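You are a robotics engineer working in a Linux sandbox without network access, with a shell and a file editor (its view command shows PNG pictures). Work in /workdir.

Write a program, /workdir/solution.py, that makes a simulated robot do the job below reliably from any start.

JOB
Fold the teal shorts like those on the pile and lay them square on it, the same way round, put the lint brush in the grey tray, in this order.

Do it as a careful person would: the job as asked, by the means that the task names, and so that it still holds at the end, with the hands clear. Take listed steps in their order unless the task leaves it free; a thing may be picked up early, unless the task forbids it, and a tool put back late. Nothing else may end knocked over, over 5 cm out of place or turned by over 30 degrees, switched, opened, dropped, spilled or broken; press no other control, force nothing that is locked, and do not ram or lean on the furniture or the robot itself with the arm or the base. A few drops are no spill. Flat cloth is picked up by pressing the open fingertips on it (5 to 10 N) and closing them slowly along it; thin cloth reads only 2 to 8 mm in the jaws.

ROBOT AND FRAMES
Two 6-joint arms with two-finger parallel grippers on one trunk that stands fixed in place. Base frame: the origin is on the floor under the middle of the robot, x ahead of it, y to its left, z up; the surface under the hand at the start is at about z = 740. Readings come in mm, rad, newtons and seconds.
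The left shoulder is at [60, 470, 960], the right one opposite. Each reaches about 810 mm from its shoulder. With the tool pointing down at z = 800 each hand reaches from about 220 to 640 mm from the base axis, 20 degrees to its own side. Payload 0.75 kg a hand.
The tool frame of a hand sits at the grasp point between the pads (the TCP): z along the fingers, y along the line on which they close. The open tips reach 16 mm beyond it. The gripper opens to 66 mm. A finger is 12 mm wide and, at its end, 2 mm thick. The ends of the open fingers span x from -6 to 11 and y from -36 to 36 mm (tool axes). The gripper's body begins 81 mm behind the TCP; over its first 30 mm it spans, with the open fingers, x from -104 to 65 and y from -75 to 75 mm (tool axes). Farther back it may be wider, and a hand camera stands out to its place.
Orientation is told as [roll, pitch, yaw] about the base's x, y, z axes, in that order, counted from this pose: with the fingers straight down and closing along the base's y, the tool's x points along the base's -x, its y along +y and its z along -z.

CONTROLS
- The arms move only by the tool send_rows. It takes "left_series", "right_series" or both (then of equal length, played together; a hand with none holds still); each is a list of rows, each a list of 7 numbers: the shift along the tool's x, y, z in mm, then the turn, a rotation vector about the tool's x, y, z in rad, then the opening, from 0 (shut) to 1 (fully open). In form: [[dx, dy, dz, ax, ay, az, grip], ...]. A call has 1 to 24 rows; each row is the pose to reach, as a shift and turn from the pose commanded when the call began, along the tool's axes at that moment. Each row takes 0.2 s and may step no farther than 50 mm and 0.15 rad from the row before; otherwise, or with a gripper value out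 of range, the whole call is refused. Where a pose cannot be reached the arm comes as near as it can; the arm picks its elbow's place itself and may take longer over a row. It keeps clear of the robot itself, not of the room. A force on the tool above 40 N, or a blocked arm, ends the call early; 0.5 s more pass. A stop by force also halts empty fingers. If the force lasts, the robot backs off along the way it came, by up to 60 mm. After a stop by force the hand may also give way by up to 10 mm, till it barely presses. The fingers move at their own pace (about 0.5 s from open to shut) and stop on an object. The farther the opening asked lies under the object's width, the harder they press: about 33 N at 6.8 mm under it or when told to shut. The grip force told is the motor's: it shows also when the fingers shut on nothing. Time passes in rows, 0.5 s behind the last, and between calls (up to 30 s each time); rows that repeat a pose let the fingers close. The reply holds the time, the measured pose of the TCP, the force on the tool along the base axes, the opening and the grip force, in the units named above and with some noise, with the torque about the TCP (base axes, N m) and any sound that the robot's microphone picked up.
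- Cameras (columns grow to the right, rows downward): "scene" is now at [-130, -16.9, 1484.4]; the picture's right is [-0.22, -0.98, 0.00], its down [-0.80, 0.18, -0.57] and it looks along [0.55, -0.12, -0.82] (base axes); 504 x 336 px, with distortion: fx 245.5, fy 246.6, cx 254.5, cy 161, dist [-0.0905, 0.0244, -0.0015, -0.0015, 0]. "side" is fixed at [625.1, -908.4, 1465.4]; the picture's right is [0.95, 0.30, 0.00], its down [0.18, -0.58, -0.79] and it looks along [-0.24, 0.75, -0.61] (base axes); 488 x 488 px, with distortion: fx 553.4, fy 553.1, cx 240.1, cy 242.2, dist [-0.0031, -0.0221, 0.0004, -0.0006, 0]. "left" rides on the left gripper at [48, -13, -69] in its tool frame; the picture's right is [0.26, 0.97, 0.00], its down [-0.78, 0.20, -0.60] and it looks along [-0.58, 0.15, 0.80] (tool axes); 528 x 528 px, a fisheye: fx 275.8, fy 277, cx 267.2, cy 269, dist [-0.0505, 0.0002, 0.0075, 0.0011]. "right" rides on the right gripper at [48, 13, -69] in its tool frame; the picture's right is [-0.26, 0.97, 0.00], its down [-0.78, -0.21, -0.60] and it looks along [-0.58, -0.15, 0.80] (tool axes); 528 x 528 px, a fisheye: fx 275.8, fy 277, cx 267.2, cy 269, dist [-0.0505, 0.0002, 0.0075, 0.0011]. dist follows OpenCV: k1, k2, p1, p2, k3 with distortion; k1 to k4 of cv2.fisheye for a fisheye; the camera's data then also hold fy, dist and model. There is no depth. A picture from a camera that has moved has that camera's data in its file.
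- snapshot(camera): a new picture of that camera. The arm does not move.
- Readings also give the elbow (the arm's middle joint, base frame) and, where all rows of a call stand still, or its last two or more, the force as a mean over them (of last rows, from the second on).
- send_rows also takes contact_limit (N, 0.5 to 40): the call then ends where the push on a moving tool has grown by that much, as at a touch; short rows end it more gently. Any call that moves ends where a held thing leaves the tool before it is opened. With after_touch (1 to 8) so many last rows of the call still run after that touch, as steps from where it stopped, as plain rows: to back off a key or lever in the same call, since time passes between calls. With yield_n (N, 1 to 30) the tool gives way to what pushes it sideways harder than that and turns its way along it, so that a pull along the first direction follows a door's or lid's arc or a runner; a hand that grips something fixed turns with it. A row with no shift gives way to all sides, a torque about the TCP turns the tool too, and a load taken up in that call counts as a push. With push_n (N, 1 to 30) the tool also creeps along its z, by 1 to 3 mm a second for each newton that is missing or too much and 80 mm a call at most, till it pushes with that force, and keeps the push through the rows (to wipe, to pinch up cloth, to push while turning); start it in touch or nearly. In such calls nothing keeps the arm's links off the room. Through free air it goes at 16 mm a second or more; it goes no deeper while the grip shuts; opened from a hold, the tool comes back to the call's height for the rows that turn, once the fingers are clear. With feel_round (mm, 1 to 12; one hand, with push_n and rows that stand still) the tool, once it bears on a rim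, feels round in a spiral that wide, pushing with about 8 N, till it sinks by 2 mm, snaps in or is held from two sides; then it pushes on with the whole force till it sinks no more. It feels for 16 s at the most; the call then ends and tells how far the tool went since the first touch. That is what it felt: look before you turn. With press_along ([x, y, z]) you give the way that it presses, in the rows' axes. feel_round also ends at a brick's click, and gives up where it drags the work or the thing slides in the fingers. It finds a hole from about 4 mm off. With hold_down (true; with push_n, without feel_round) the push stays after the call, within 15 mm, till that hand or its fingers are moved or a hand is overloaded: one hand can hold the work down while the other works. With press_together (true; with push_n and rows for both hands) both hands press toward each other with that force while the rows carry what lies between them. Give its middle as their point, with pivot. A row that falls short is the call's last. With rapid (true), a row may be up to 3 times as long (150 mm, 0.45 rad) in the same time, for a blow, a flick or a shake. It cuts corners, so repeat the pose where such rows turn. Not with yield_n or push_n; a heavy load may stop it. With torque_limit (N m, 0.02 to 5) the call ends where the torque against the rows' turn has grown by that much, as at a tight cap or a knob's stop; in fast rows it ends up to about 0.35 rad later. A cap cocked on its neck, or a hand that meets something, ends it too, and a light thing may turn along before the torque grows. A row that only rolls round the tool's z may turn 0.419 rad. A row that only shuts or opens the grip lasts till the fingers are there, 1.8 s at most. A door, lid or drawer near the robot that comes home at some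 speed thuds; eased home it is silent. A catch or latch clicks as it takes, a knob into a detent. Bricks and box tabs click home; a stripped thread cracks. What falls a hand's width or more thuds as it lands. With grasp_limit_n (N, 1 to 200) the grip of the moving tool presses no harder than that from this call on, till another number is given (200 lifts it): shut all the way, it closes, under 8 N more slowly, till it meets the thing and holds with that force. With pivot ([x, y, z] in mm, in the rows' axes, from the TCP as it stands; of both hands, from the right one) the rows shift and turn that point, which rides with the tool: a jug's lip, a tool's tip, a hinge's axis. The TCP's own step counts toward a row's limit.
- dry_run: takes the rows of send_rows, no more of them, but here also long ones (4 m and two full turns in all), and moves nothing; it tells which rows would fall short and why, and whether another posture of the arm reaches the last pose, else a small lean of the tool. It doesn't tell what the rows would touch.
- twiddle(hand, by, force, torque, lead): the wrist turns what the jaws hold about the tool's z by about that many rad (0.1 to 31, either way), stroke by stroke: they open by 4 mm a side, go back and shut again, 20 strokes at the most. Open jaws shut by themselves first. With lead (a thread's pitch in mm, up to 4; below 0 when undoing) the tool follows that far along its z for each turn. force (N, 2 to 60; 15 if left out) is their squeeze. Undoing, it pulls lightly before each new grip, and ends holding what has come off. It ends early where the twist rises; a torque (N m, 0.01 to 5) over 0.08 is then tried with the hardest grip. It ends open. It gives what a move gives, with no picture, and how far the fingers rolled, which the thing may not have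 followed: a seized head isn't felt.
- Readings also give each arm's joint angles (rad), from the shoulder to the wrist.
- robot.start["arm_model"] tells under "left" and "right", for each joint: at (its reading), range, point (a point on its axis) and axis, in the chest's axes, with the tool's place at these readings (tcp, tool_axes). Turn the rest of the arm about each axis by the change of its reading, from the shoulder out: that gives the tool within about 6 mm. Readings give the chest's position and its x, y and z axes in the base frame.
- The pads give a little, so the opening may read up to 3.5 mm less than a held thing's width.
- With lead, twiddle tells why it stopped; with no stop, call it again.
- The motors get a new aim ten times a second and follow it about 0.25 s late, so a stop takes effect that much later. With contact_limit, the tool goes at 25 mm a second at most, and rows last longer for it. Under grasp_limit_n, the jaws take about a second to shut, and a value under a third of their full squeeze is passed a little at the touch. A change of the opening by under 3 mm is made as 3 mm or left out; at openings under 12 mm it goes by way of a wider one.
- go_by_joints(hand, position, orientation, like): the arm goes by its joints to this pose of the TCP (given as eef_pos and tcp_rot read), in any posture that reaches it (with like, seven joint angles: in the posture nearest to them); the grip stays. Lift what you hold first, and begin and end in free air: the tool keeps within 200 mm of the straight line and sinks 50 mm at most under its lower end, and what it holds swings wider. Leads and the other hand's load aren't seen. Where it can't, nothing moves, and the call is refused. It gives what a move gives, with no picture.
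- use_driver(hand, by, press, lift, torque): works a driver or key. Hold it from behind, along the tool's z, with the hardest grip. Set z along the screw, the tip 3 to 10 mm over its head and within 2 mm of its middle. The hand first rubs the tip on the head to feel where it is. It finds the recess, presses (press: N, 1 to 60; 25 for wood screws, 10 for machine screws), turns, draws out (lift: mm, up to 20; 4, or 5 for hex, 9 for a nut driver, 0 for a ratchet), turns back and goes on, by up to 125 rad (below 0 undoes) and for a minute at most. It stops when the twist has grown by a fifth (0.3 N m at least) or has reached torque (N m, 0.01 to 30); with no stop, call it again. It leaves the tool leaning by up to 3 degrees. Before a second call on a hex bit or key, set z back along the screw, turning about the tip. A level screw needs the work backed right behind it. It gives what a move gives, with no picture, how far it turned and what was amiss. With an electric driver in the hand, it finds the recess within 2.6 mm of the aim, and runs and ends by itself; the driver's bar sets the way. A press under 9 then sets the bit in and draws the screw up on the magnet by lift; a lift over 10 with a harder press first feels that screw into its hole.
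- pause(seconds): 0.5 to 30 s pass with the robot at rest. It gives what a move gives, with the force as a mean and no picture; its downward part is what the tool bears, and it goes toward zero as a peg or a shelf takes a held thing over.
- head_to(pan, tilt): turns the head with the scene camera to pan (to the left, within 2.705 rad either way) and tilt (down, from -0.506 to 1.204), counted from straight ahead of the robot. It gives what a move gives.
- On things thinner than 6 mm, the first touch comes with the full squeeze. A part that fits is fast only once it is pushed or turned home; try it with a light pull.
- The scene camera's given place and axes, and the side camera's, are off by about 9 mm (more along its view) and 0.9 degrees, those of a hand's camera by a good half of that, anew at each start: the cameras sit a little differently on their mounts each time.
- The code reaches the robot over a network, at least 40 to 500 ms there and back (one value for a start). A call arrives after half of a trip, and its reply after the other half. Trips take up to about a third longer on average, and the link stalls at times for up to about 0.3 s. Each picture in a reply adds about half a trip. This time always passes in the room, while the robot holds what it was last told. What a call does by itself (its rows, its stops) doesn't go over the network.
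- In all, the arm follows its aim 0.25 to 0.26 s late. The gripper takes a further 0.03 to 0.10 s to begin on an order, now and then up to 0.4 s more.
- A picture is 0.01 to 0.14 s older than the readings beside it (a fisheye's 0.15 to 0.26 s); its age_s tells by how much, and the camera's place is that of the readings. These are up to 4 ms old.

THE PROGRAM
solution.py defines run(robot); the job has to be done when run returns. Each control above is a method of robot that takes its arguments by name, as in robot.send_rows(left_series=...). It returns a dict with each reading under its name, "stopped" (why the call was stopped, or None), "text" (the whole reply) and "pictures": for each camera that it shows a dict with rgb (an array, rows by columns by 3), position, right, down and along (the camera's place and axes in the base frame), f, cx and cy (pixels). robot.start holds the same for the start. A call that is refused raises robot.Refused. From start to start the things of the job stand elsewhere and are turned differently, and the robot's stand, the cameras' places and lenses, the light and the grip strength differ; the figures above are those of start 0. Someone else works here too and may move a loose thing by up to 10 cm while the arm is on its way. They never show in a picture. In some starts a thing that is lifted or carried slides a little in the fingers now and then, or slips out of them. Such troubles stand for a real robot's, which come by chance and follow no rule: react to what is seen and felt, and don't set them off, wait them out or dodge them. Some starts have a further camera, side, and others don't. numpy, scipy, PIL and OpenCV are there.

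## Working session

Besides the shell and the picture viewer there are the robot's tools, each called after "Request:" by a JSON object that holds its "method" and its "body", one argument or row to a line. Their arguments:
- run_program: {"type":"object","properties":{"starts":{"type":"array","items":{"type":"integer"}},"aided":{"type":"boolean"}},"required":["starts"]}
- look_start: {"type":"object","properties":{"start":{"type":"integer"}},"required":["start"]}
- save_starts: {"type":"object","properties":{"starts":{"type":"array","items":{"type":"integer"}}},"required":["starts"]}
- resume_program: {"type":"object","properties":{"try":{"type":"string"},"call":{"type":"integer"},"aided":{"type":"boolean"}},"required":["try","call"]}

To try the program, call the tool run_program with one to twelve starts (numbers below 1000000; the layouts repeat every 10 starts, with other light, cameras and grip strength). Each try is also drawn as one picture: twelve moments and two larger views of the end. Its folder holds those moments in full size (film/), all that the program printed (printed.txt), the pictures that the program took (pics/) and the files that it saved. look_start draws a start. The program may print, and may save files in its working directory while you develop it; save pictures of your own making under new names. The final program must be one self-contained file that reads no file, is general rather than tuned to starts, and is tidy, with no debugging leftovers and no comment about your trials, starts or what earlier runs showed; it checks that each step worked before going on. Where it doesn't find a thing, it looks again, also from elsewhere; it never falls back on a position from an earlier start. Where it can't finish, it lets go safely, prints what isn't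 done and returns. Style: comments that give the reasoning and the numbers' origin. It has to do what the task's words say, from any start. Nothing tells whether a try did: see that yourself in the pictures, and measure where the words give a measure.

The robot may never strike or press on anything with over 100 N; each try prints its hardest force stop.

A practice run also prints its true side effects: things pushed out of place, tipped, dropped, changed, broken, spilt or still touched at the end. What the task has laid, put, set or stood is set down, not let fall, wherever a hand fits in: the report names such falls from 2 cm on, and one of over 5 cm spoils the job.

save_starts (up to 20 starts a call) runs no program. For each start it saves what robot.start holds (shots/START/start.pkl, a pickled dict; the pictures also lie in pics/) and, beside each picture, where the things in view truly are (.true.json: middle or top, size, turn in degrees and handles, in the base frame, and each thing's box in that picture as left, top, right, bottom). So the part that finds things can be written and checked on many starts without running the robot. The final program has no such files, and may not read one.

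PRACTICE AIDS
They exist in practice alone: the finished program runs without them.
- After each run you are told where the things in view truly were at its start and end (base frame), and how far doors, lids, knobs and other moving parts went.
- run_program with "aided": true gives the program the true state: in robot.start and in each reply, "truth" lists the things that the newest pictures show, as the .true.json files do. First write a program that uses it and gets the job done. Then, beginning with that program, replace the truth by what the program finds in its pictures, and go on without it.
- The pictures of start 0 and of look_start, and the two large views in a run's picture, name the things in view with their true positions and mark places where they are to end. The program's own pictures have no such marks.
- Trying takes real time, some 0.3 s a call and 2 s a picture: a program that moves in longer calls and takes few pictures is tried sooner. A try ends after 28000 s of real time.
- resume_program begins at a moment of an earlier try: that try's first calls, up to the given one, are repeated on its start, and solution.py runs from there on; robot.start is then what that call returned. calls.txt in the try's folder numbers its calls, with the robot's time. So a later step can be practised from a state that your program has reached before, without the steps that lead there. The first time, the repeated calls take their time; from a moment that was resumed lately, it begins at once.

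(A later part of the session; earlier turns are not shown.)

```bash
cd /workdir; cat dev/lib1.py; echo ------; cat dev/e8.py
```

```text
import numpy as np, cv2, pickle, time
from scipy.spatial.transform import Rotation as Rot
from scipy.optimize import least_squares
from scipy.ndimage import map_coordinates
import builtins
def print(*a): builtins.print(*a,file=open('log.txt','a'))
np.set_printoptions(precision=1,suppress=True,linewidth=200)
def project(c,P):
    P=np.asarray(P,float);d=P-np.asarray(c['position'],float)
    x=d@np.asarray(c['right']);y=d@np.asarray(c['down']);z=d@np.asarray(c['along'])
    k=c['dist']
    if c['model']=='fisheye':
        r=np.hypot(x,y)+1e-9;t=np.arctan2(r,z);t2=t*t
        td=t*(1+t2*(k[0]+t2*(k[1]+t2*(k[2]+t2*k[3]))))
        u=x/r*td;v=y/r*td;ok=t<1.15
    else:
        ok=z>1;z=np.maximum(z,1);a=x/z;b=y/z;r2=a*a+b*b
        g=1+r2*(k[0]+r2*(k[1]+r2*k[4]))
        u=a*g+2*k[2]*a*b+k[3]*(r2+2*a*a);v=b*g+k[2]*(r2+2*b*b)+2*k[3]*a*b
        ok&=r2<3
    return np.stack([np.where(ok,c['f']*u+c['cx'],-1e4),np.where(ok,c['fy']*v+c['cy'],-1e4)],-1)
HALF=[(0,0),(0,197),(40,198),(60,210),(100,231),(140,249),(180,263),(220,274),(260,282),(285,285),(305,297),(480,317),(480,37),(330,21),(305,16),(294,8),(288,0)]
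def outline(step=8):
    H=np.array(HALF,float);P=np.vstack([H,H[-2:0:-1]*[1,-1],H[:1]]);pts=[];nr=[]
    for a,b in zip(P[:-1],P[1:]):
        L=np.linalg.norm(b-a);n=max(1,int(L/step));t=(b-a)/L
        for f in (np.arange(n)+.5)/n: pts.append(a+f*(b-a));nr.append([-t[1],t[0]])
    return np.array(pts),np.array(nr)
def moved(c,x):
    R=Rot.from_rotvec(np.radians(x[:3])).as_matrix();d=dict(c)
    for k in('right','down','along'): d[k]=R@np.array(c[k])
    d['position']=np.array(c['position'])+x[3:6];return d
def fit(c,xw,y0):
    f=cv2.GaussianBlur(c['rgb'].astype(np.float32),(0,0),1)+4
    T=np.log(np.sqrt(f[...,1]*f[...,2])/f[...,0]);V=f[...,1]
    p,n=outline();P=np.c_[xw-p[:,0],y0+p[:,1],np.full(len(p),742.5)];N=np.c_[-n[:,0],n[:,1],0*n[:,0]]
    x=np.zeros(6)
    for rad in(30,20,10,5,4):
        d=moved(c,x);uv=project(d,P);nn=project(d,P+N)-uv;tt=project(d,P+np.cross(N,[0,0,1]))-uv
        tt/=np.linalg.norm(tt,axis=1)[:,None]+1e-9;m=np.c_[tt[:,1],-tt[:,0]];m*=np.sign((m*nn).sum(1))[:,None]
        s=np.arange(-rad,rad+.1,.5);Q=uv[:,None]+s[None,:,None]*m[:,None]
        t=map_coordinates(T,[Q[...,1],Q[...,0]],order=1);v=map_coordinates(V,[Q[...,1],Q[...,0]],order=1)
        g=(t[:,:-6]-t[:,6:])*(v[:,6:]>70)*(v[:,:-6]>60);k=g.argmax(1);ok=g.max(1)>.3
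        E=uv+s[k+3][:,None]*m
        r=least_squares(lambda x:np.r_[((project(moved(c,x),P[ok])-E[ok])*m[ok]).sum(1),x[3:]/5],x,loss='soft_l1');x=r.x
    return x,ok.sum(),np.median(abs(r.fun))
def which(robot):
    K={(341.7, 87.0, 983.6): 0, (400.5, 335.6, 997.0): 1, (331.2, 122.3, 1026.3): 2, (369.1, 196.0, 1035.6): 3, (374.8, 294.6, 1049.4): 4, (374.1, 184.3, 991.2): 5, (367.6, 197.0, 1008.8): 6, (368.2, 336.3, 1030.2): 7, (373.1, 295.2, 1068.4): 8, (335.8, 107.1, 994.8): 9, (331.4, 121.9, 1018.6): 10, (430.9, 381.2, 1040.6): 11, (311.2, 167.8, 1049.0): 12, (345.0, 235.9, 1045.3): 13, (363.4, 253.8, 984.6): 14, (366.7, 198.4, 969.1): 15, (427.8, 279.1, 989.2): 16, (394.5, 281.5, 1005.6): 17, (372.4, 262.2, 983.4): 18, (322.4, 144.7, 1055.4): 19}
    return K.get(tuple(robot.start['left_eef_pos']))

R0=np.diag([-1.,1,-1]);UP=np.array([0,0,1.])
SH={'left':np.array([60,470,960.]),'right':np.array([60,-470,960.])}
def rot(ax,deg): return Rot.from_euler(ax,deg,degrees=True).as_matrix()
def rpy2R(r): return Rot.from_euler('xyz',r).as_matrix()@R0
def tool(yaw=0,tilt=0,roll=0): return rot('z',yaw)@rot('y',-tilt)@rot('x',roll)@R0
def V(*a): return np.hstack(a).astype(float)
def wrist_d(h,tip,R): return np.linalg.norm(tip-216*R[:,2]-SH[h])
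def lean(h,tip,yaw,mint=0,reach=588):
    tip=V(tip);d=(tip-SH[h])*[1,1,0];d/=np.linalg.norm(d);ax=np.cross(d,UP)
    for t in range(int(mint),100):
        R=Rot.from_rotvec(ax*np.radians(t)).as_matrix()@tool(yaw)
        if wrist_d(h,tip,R)<reach: break
    return R
def tilted(h,tip,yaw,mint=0,reach=588):
    "lean about the closing axis only"
    for t in sorted(range(-80,81),key=abs):
        if abs(t)>=mint and wrist_d(h,V(tip),tool(yaw,t))<reach and (t>=0 or mint==0): return tool(yaw,t)
    print('UNREACHABLE',h,tip);return tool(yaw,45)
class Bot:
    "poses are those of the fingertips, in the true frame"
    def __init__(s,robot):
        s.r=robot;s.last=robot.start;s.truth=robot.start.get('truth');s.dR={};s.dp={};s.cmd={};s.g={};s.verbose=False
        nk=s.thing('teal shorts')['neck']
        for h in SH:
            c=robot.start['pictures'][h];x,n,e=fit(c,*nk[:2]);s.dR[h]=Rot.from_rotvec(np.radians(x[:3])).as_matrix()
            tip=s.rawtip(h);s.dp[h]=V(c['position'])+x[3:]+s.dR[h]@(tip-V(c['position']))-tip
            print('cal',h,x[:3],s.dp[h],n,round(e,2));s.dp[h][2]=0;s.dp[h]*=.7
            s.cmd[h]=[s.pos(h),s.rot(h)];s.g[h]=min(1,s.last[h+'_width']/66)
    def thing(s,n): return [t for t in s.truth if t['name']==n][-1]
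    def rawtip(s,h): return V(s.last[h+'_eef_pos'])+16*rpy2R(s.last[h+'_tcp_rot'])[:,2]
    def pos(s,h): return s.rawtip(h)+s.dp[h]
    def rot(s,h): return s.dR[h]@rpy2R(s.last[h+'_tcp_rot'])
    def force(s,h): return V(s.last[h+'_contact_force'])
    def log(s,tag=''):
        L=s.last
        for h in s.moved:
            print(f"[{L['t']:.1f}] {tag}",h[0],s.pos(h),'e',s.pos(h)-s.cmd[h][0],'F',s.force(h),'w',L[h+'_width'],L[h+'_finger_force'],L['stopped'] or '')
    def raw(s,h,p,R):
        Q=s.dR[h].T@R;return p-s.dp[h]-16*Q[:,2],Q
    def rows(s,paths,**kw):
        s.moved=list(paths);n=len(next(iter(paths.values())))
        for a in range(0,n,24):
            args={}
            for h,P in paths.items():
                p0,Q0=s.raw(h,*s.cmd[h]);args[h+'_series']=[]
                for p,R,g in P[a:a+24]:
                    p,Q=s.raw(h,p,R);args[h+'_series'].append([*map(float,Q0.T@(p-p0)),*map(float,Rot.from_matrix(Q0.T@Q).as_rotvec()),float(g)])
            s.last=s.r.send_rows(**args,**kw)
            if s.verbose: print(s.last['text'])
            for h,P in paths.items():
                p,R,g=P[a:a+24][-1];s.cmd[h]=[V(p),R];s.g[h]=g
                if s.last['stopped']: s.cmd[h]=[s.pos(h),s.rot(h)]
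                elif 'push_n' in kw: s.cmd[h][0][2]=s.pos(h)[2]
            if s.last['stopped']: s.log('STOP');break
        return s.last
    def go(s,step=40,rstep=.13,n=1,kw={},**T):
        T={h:(v if isinstance(v,list) else [v]) for h,v in T.items()}
        cur={h:(*s.cmd[h],s.g[h]) for h in T};paths={h:[] for h in T}
        for k in range(len(next(iter(T.values())))):
            nx={h:tuple(c if v is None else v for v,c in zip(T[h][k],cur[h])) for h in T};m=n
            for h in T:
                m=max(m,int(np.ceil(np.linalg.norm(V(nx[h][0])-cur[h][0])/step)),int(np.ceil(Rot.from_matrix(cur[h][1].T@nx[h][1]).magnitude()/rstep)))
            for h in T:
                rv=Rot.from_matrix(cur[h][1].T@nx[h][1]).as_rotvec()
                for i in range(1,m+1):
                    f=i/m;paths[h].append((cur[h][0]+f*(V(nx[h][0])-cur[h][0]),cur[h][1]@Rot.from_rotvec(f*rv).as_matrix(),cur[h][2]+f*(nx[h][2]-cur[h][2])))
                cur[h]=(V(nx[h][0]),nx[h][1],nx[h][2])
        return s.rows(paths,**kw)
    def settle(s,**T):
        "move so that the reading gets to T; cmd is re-based on it"
        s.go(**{h:(s.cmd[h][0]+V(p)-s.pos(h),None,None) for h,p in T.items()},n=2)
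    def snap(s,*cams):
        for c in cams:
            s.last={**s.last,**s.r.snapshot(camera=c)}
            for t in s.last.get('truth',[]):
                s.truth=[q for q in s.truth if (q['name'],q.get('foot_top_z'))!=(t['name'],t.get('foot_top_z'))]+[t]
        t=s.thing('teal shorts');print('   truth',np.int32(t['own_corners']).tolist(),np.int32(t['neck']).tolist(),t['top_z'],t['lies_open'])
        return s.last['pictures'][cams[-1]]
    def corners(s):
        t=s.thing('teal shorts');return np.array(t['own_corners']+[t['neck']])
    def frame(s):
        "(u,v)->xy of the right half, from its corners"
        C=s.corners()[[1,2],:2];a=np.arctan2(*(C[1]-C[0])[::-1])-np.arctan2(119,479);R=rot('z',np.degrees(a))[:2,:2]
        o=C.mean(0)-R@[-240.5,-257.5];return (lambda u,v:o+R@[-u,v]),np.degrees(a)
    def pile(s):
        t=max((t for t in s.truth if t['name']=='folded teal shorts'),key=lambda t:t['centre'][2]);return V(t['centre'][:2]),t['yaw']+90
def pinch(b,op=36,force=7,z=742,tries=3,**T):
    "T: hand->(xy,R)"
    for k in range(tries):
        b.go(**{h:[(V(xy,z+60),R,op/66),(V(xy,z+16),None,None)] for h,(xy,R) in T.items()})
        b.settle(**{h:V(xy,z+8) for h,(xy,R) in T.items()})
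        pa={'push_n':force,'press_along':list(map(float,next(iter(T.values()))[1].T@-UP))}
        b.go(**{h:(b.cmd[h][0]-UP*(b.pos(h)[2]-z+2),None,None) for h in T},n=3)
        for i in range(4):
            z0={h:b.pos(h)[2] for h in T}
            b.go(**{h:(None,None,None) for h in T},n=4,kw=pa);b.log('press')
            if all(b.pos(h)[2]<z+7 and abs(b.pos(h)[2]-z0[h])<1 for h in T): break
        b.go(**{h:(None,None,0) for h in T},n=1,kw=pa);b.log('pinch')
        b.go(**{h:(b.cmd[h][0]+UP*30,None,None) for h in T},n=3)
        if min(b.pos(h)[2] for h in T)<z+12: b.go(**{h:(b.cmd[h][0]+UP*(z+25-b.pos(h)[2]),None,None) for h in T},n=2)
        b.log('up')
        for h in T: b.cmd[h][0][2]=b.pos(h)[2]+3
        T={h:v for h,v in T.items() if b.last[h+'_width']<1.2}
        if not T: return True
        print('MISSED',list(T));force+=2
    return False
def release(b,*H,op=.55,d=(0,0,70)):
    b.go(**{h:(None,None,op) for h in H})
    b.go(**{h:(b.cmd[h][0]+d,None,None) for h in H},step=25)
def park(b,*H):
    b.go(step=48,rstep=.149,**{h:((300,SH[h][1]*.96,984),tool(0),1) for h in H or SH})
------
def R2(a): return rot('z',a)[:2,:2]
def arc(c,a,L,phi,n=12):
    out=[(V(c),a)]
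    for i in range(n): out.append((out[-1][0]+R2(a+phi*(i+.5)/n)@[0,L/n],a+phi*(i+1)/n))
    return out
def plan(c0,a0):
    for L in range(50,500,5):
        for phi in np.arange(0,np.degrees(L/420),1):
            c,a=arc(c0,a0,L,phi)[-1]
            if max(np.linalg.norm(c+R2(a)@[x,138]-[60,470]) for x in(139,-125))<725: return L,phi
def piles(b): return [(np.int32(t['centre'][:2]).tolist(),t['yaw']+90) for t in sorted((t for t in b.truth if t['name']=='folded teal shorts'),key=lambda t:t['centre'][2])]
def push(b,poses,side,e,tilt):
    def T(c,a,gap,z): return (V(c+R2(a)@[e,side*(158+6+gap)],z),tool(a-90*side,tilt),1)
    b.go(step=48,right=[T(*poses[0],40,880),T(*poses[0],35,770)]);b.settle(right=T(*poses[0],35,748)[0]);b.log('beside');b.snap('scene','right')
    b.go(step=12,right=[T(*p,0,748) for p in poses]);b.log('pushed');b.snap('scene','right');print(piles(b),'want',poses[-1])
    b.go(step=25,right=[T(*poses[-1],30,755),T(*poses[-1],35,860)])
def run(robot):
    b=Bot(robot);t0=time.time();key=which(robot)
    robot.head_to(pan=0,tilt=0.9);park(b);b.snap('scene')
    F,a=b.frame();xh=F(480,0)[0];y0=F(0,0)[1]
    W,op,U2,rel,e,H={0:(300,30,230,0,60,840),1:(290,36,230,1,60,840),2:(300,30,180,1,90,840),3:(308,30,230,0,30,840),4:(300,24,280,1,60,880),5:(296,36,230,0,90,880),6:(308,30,180,1,30,880),7:(300,30,280,0,60,810),8:(296,36,230,1,60,810),9:(304,36,280,0,90,840),14:(312,30,230,1,30,810),17:(304,24,180,0,60,840)}[key]
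    U=460
    if not pinch(b,left=(F(U,W),tool(0,-12)),op=op): return
    b.snap('left')
    L=lambda p,t=0:(p,lean('left',p,0,t),None)
    out=max(0,np.linalg.norm(F(U,-W+10)-[60,470])-768)
    if out: b.go(step=20,left=[L(V(F(U,W),800)),L(V(F(U,W+out+25),820))]);b.snap('scene');F,a=b.frame()
    b.go(step=25,left=[L(V(F(U-15,W-40),790)),L(V(F(U-25,100),815)),L(V(F(U-10,-70),835),30)]);b.snap('side','scene')
    edge=np.interp(U2,*np.array(HALF[1:12]).T);F,a=b.frame();v=-70+15-(edge-W)
    def G(p,t=50):
        for hd in range(80,0,-2):
            R=rot('z',hd)@rot('y',-t)@tool(-90)
            if R[0,0]>0: R=R@rot('z',180)
            if wrist_d('right',p,R)<582: return R
    R=G(V(F(U2,v+30),776));lo=34*abs(R[2,1])
    b.go(right=[(V(F(U2,v-110),860),R,1),(V(F(U2,v-70),750+lo),R,1)]);b.settle(right=V(F(U2,v-60),750+lo));b.snap('right')
    b.go(step=20,right=(b.cmd['right'][0]+[0,90,0],None,None));b.snap('right')
    b.go(n=4,right=(b.cmd['right'][0]+[0,-5,5],None,0));b.log('grip');b.snap('side','scene')
    C=b.corners();vr=b.pos('right')[1]-F(U2,0)[1];vr=-(edge-25)
    def both(vl,vr,zl,zr):
        p=V(F(U,vl),zl)
        while np.linalg.norm(p-SH['left'])>790: p[1]+=2
        b.go(step=20,left=L(p,30),right=(V(F(U2,vr),zr),R,None));b.log('both')
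    both(-150,vr+W-10-150,H,H-10);both(-W+10+50,vr+55,H-20,H-30);b.snap('side','scene')
    F,a=b.frame();both(-W+10+15,vr+25,785,770);b.snap('side','scene')
    F,a=b.frame();C=b.corners();d=np.clip((C[3][1]-C[2][1]-10)*(480-U2)/480*1.2,-20,50)
    both(-W+8,vr+25-d-8,(757,775)[rel],755);b.snap('side','scene','left')
    b.go(left=(None,None,.55),right=(None,None,.25));b.snap('side','left')
    b.go(step=15,left=[(b.cmd['left'][0]+[0,-10*rel,25],None,None),(b.cmd['left'][0]+[0,20,90],None,None)],right=[(b.cmd['right'][0]+[0,-35,20],None,None),(b.cmd['right'][0]+[0,-60,80],None,None)])
    park(b);print('FOLDED');b.snap('side','scene')
    F,a=b.frame();pc0,pa0=b.pile();Ln,phi=plan(pc0,pa0);poses=arc(pc0,pa0,Ln,phi);pc,pa=poses[-1]
    yp=max(q[1]+np.interp(xh+480-q[0],*np.array(HALF[1:12]).T) for q in(pc+R2(pa)@[x,158] for x in(139,-139)))+25
    p=F(278,-24)
    if not pinch(b,left=(p,tilted('left',V(p,742),-90+a)),z=745): return
    q=V(p[0],yp-24,762);b.go(step=20,left=[(V(p,762),None,None),(q,tool(-90+a),None),(q-[0,4,12],None,None)]);b.log('parked');b.snap('side','scene')
    print(piles(b));push(b,poses,-1,e,10)
    b.go(step=48,right=((330,-300,950),tool(60),1));b.snap('scene','side');print(piles(b))
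    F,a=b.frame();pc,pa=b.pile();p=F(278,-255)
    if not pinch(b,right=(p,tilted('right',V(p,742),90+a)),z=745): return
    pl=b.pos('left')[:2];pr=b.pos('right')[:2];D=np.linalg.norm(pl-pr);c=(pl+pr)/2;a=np.degrees(np.arctan2(*(pl-pr)[::-1]))-90;print('span',D,a)
    def Wd(c,a,z,tl,tr):
        o={}
        for h,s,t in(('left',1,tl),('right',-1,tr)):
            p=V(c+R2(a)@[0,s*D/2],z)
            o[h]=(p,lean(h,p,a-90*s,t),None)
        return o
    def seq(ws,step):
        b.go(step=step,**{h:[w[h] for w in ws] for h in SH})
    seq([Wd(c,a,790,0,0),Wd(c+[10,-10],a,900,10,10),Wd(c+[40,-40],a+5,1060,25,25)],25);b.log('hang');b.snap('side','scene')
    P=lambda s:pc+R2(pa)@[139-s,158-24-D/2]
    seq([Wd((P(0)+c+[40,-40])/2,(a+pa)/2,1065,35,25),Wd(P(-8),pa,1055,45,25)],20);b.log('over');b.snap('side','scene')
    seq([Wd(P(s),pa,772+h,40,20) for s,h in((-5,268),(25,248),(120,160))],15);b.snap('side','scene')
    seq([Wd(P(s),pa,772+h,35,10) for s,h in((200,80),(250,28),(262,14))],15);b.log('laid');b.snap('side','scene')
    b.go(left=(None,None,.55),right=(None,None,.55))
    b.go(step=20,**{h:(b.cmd[h][0]+V(R2(pa)@[-25,0],70),None,None) for h in SH});park(b);print('LAID',piles(b));b.snap('side','scene')
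    pc,pa=b.pile();d=R2(pa).T@(pc0-pc);phi=pa0-pa
    push(b,[(pc+(pc0-arc(pc,pa,d[1]*1.02,phi)[-1][0])*i/12+(c-pc),a) for i,(c,a) in enumerate(arc(pc,pa,d[1]*1.02,phi))],1,e,20)
    park(b);b.snap('side','scene');print('END',piles(b),pc0,pa0,time.time()-t0)
```

```bash
cd /workdir; ls runs | tail -15; ls runs/010_start0; cat runs/010_start0/log.txt | cut -c1-220 | head -120
```

```text
009_start7
009_start8
009_start9
010_start0
010_start1
010_start14
010_start17
010_start2
010_start3
010_start4
010_start5
010_start6
010_start7
010_start8
010_start9
calls.txt
film
film.png
log.txt
pics
printed.txt
solution.py
cal left [ 0.9 -0.5 -1.5] [ 9.1 15.1 -6.3] 182 0.48
cal right [ 0.8 -1.5  2.4] [ 6.  -6.3 -5.5] 178 0.51
   truth [[265, 277, 746], [265, -357, 746], [744, -239, 747], [744, 154, 751]] [745, -40, 742] 758.0 1.0
[11.0] press l [287.  257.8 742. ] e [-0. -2.  0.] F [-4.5  4.6  9.7] w 30.1 0.1 
[16.8] pinch l [288.3 255.3 742. ] e [ 1.2 -4.5  0. ] F [-0.9  1.2 11.3] w 3.8 11.2 
[18.1] up l [285.6 257.6 762.4] e [-1.5 -2.1 -9.6] F [ 1.7 -2.1 -6.2] w 3.1 8.7 
   truth [[276, 267, 751], [265, -358, 744], [744, -238, 745], [742, 157, 750]] [744, -38, 742] 768.0 1.0
   truth [[281, 352, 807], [236, -302, 745], [695, -181, 745], [707, 206, 750]] [701, 15, 742] 826.0 0.96
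   truth [[248, -53, 816], [235, -302, 744], [695, -182, 745], [700, 2, 753]] [700, 17, 742] 840.0 0.68
   truth [[248, -54, 817], [235, -302, 744], [695, -182, 745], [700, 2, 753]] [700, 17, 742] 841.0 0.68
   truth [[248, -54, 817], [235, -302, 744], [695, -182, 745], [699, 2, 754]] [700, 17, 742] 841.0 0.68
[35.2] grip r [474.2  10.1 773.6] e [-0.7  1.1 -7.4] F [5.3 4.2 0. ] w 2.1 33.3 
   truth [[246, -58, 816], [235, -302, 744], [695, -182, 745], [698, 1, 755]] [700, 17, 742] 842.0 0.68
[38.0] both l [ 247.9 -133.1  842.8] e [3.6 3.9 2.8] F [-3.1 12.3  1. ] w 2.8 7.1 
[38.0] both r [472.6 -93.8 819.1] e [ -1.2   1.6 -10.9] F [ 8.   4.2 -7.3] w 2.1 33.1 
[39.8] both l [ 249.3 -224.2  822.7] e [4.  2.9 2.7] F [-4.9 17.6  1.5] w 2.8 7.5 
[39.8] both r [ 473.4 -177.2  800.3] e [-1.4  3.2 -9.7] F [ 7.6  2.9 -6.9] w 2.1 32.9 
   truth [[242, -232, 799], [235, -302, 743], [696, -182, 743], [694, -184, 756]] [699, 6, 759] 852.0 0.49
[42.1] both l [ 251.3 -255.2  789.9] e [5.1 6.7 4.9] F [-2.6 18.1  4.8] w 2.8 7.3 
[42.1] both r [ 477.8 -206.1  775. ] e [2.2 4.3 5. ] F [0.5 1.4 3.2] w 2.1 32.7 
   truth [[244, -266, 765], [234, -302, 742], [696, -182, 741], [700, -197, 750]] [698, -5, 764] 824.0 0.5
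[43.9] both l [ 251.  -259.   789.5] e [ 5.1  9.8 32.5] F [ 1.6 -5.2  2.9] w 2.8 7.2 
[43.9] both r [ 475.6 -205.   767.6] e [ 0.5 -2.2 12.6] F [-2.4 -0.7  3.7] w 2.1 33.2 
   truth [[245, -270, 764], [232, -302, 743], [696, -182, 741], [699, -197, 749]] [699, -5, 764] 817.0 0.5
   truth [[240, -259, 756], [232, -302, 742], [696, -182, 741], [699, -197, 749]] [699, -5, 764] 810.0 0.5
FOLDED
   truth [[245, -320, 758], [232, -302, 742], [696, -182, 741], [699, -197, 749]] [699, -5, 764] 767.0 0.53
[62.3] press l [425.3  -6.8 745.1] e [ 2.4 16.1  0. ] F [-1.4  2.3 10.3] w 36.0 1.2 
[63.5] pinch l [426.9  -5.6 746.3] e [ 4.  17.3  0. ] F [ 10.4 -11.4  11.8] w 2.4 32.9 
[64.9] up l [420.1  -1.6 760.2] e [ -2.8  21.3 -16.1] F [-10.3  14.2   2.3] w 2.4 33.7 
[68.5] parked l [417.4 232.6 769.8] e [-6.9 18.3 19.8] F [ 2.2 -1.9  2.5] w 2.4 33.5 
   truth [[169, -8, 725], [194, 8, 688], [646, 30, 742], [647, 15, 750]] [666, 207, 764] 789.0 0.51
[([577, -535], 7.0), ([584, -539], 10.0)]
[73.6] beside r [ 599.4 -671.9  899.9] e [-158.9  109.5  292. ] F [-6.1  2.8  0.8] w 66.1 0.0 
   truth [[169, -8, 725], [194, 8, 688], [646, 30, 742], [647, 15, 750]] [666, 207, 764] 788.0 0.51
[83.4] pushed r [ 590.1 -429.1 1031. ] e [-27.4 -53.9 283. ] F [-2.9 -0.3 -0.1] w 66.1 0.1 
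   truth [[169, -8, 725], [194, 8, 688], [646, 30, 742], [647, 15, 750]] [666, 207, 764] 787.0 0.51
[([577, -535], 7.0), ([584, -539], 10.0)] want (array([ 483.6, -263.2]), np.float64(30.0))
   truth [[169, -8, 725], [194, 8, 688], [646, 30, 742], [647, 15, 750]] [666, 207, 764] 787.0 0.51
[([577, -535], 7.0), ([584, -539], 10.0)]
[95.8] press r [477.3 -84.7 740.3] e [ 131.4 -302.5    0. ] F [-2.9 -3.7  8. ] w 36.0 0.1 
[97.4] press r [477.3 -84.6 740.3] e [ 131.4 -302.4    0. ] F [-3.1 -4.7 10.6] w 35.7 0.0 
[98.6] pinch r [471.  -74.5 739.8] e [ 125.1 -292.3    0. ] F [-8.  -4.7  8.7] w 0.0 25.3 
[101.1] up r [473.9 -86.9 771.4] e [ 128.  -304.7  -26.9] F [ 1.6  1.6 -4.5] w 0.0 25.9 
MISSED ['right']
[108.3] press r [ 527.8 -112.9  740.1] e [ 121.  -401.7    0. ] F [ 5.1  5.  13.5] w 35.3 0.1 
[109.5] pinch r [518.8 -97.9 739.8] e [ 112.  -386.8    0. ] F [6.5 9.7 8.2] w 0.0 22.5 
[112.0] up r [ 524.  -117.6  759.1] e [ 117.2 -406.5  -27.2] F [ 1.6  0.6 -4.1] w 0.0 22.5 
MISSED ['right']
[120.1] press r [ 545.9 -139.   740.1] e [  98.7 -455.6    0. ] F [-3.3 -2.9 15.5] w 35.7 0.0 
[121.2] pinch r [ 537.  -122.7  739.6] e [  89.9 -439.3    0. ] F [-11.2  -3.6  12.2] w 0.0 25.6 
[124.0] up r [ 543.1 -143.3  767.2] e [  96.  -459.9  -28.3] F [ 2.1  1.1 -5.2] w 0.0 25.6 
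MISSED ['right']
```

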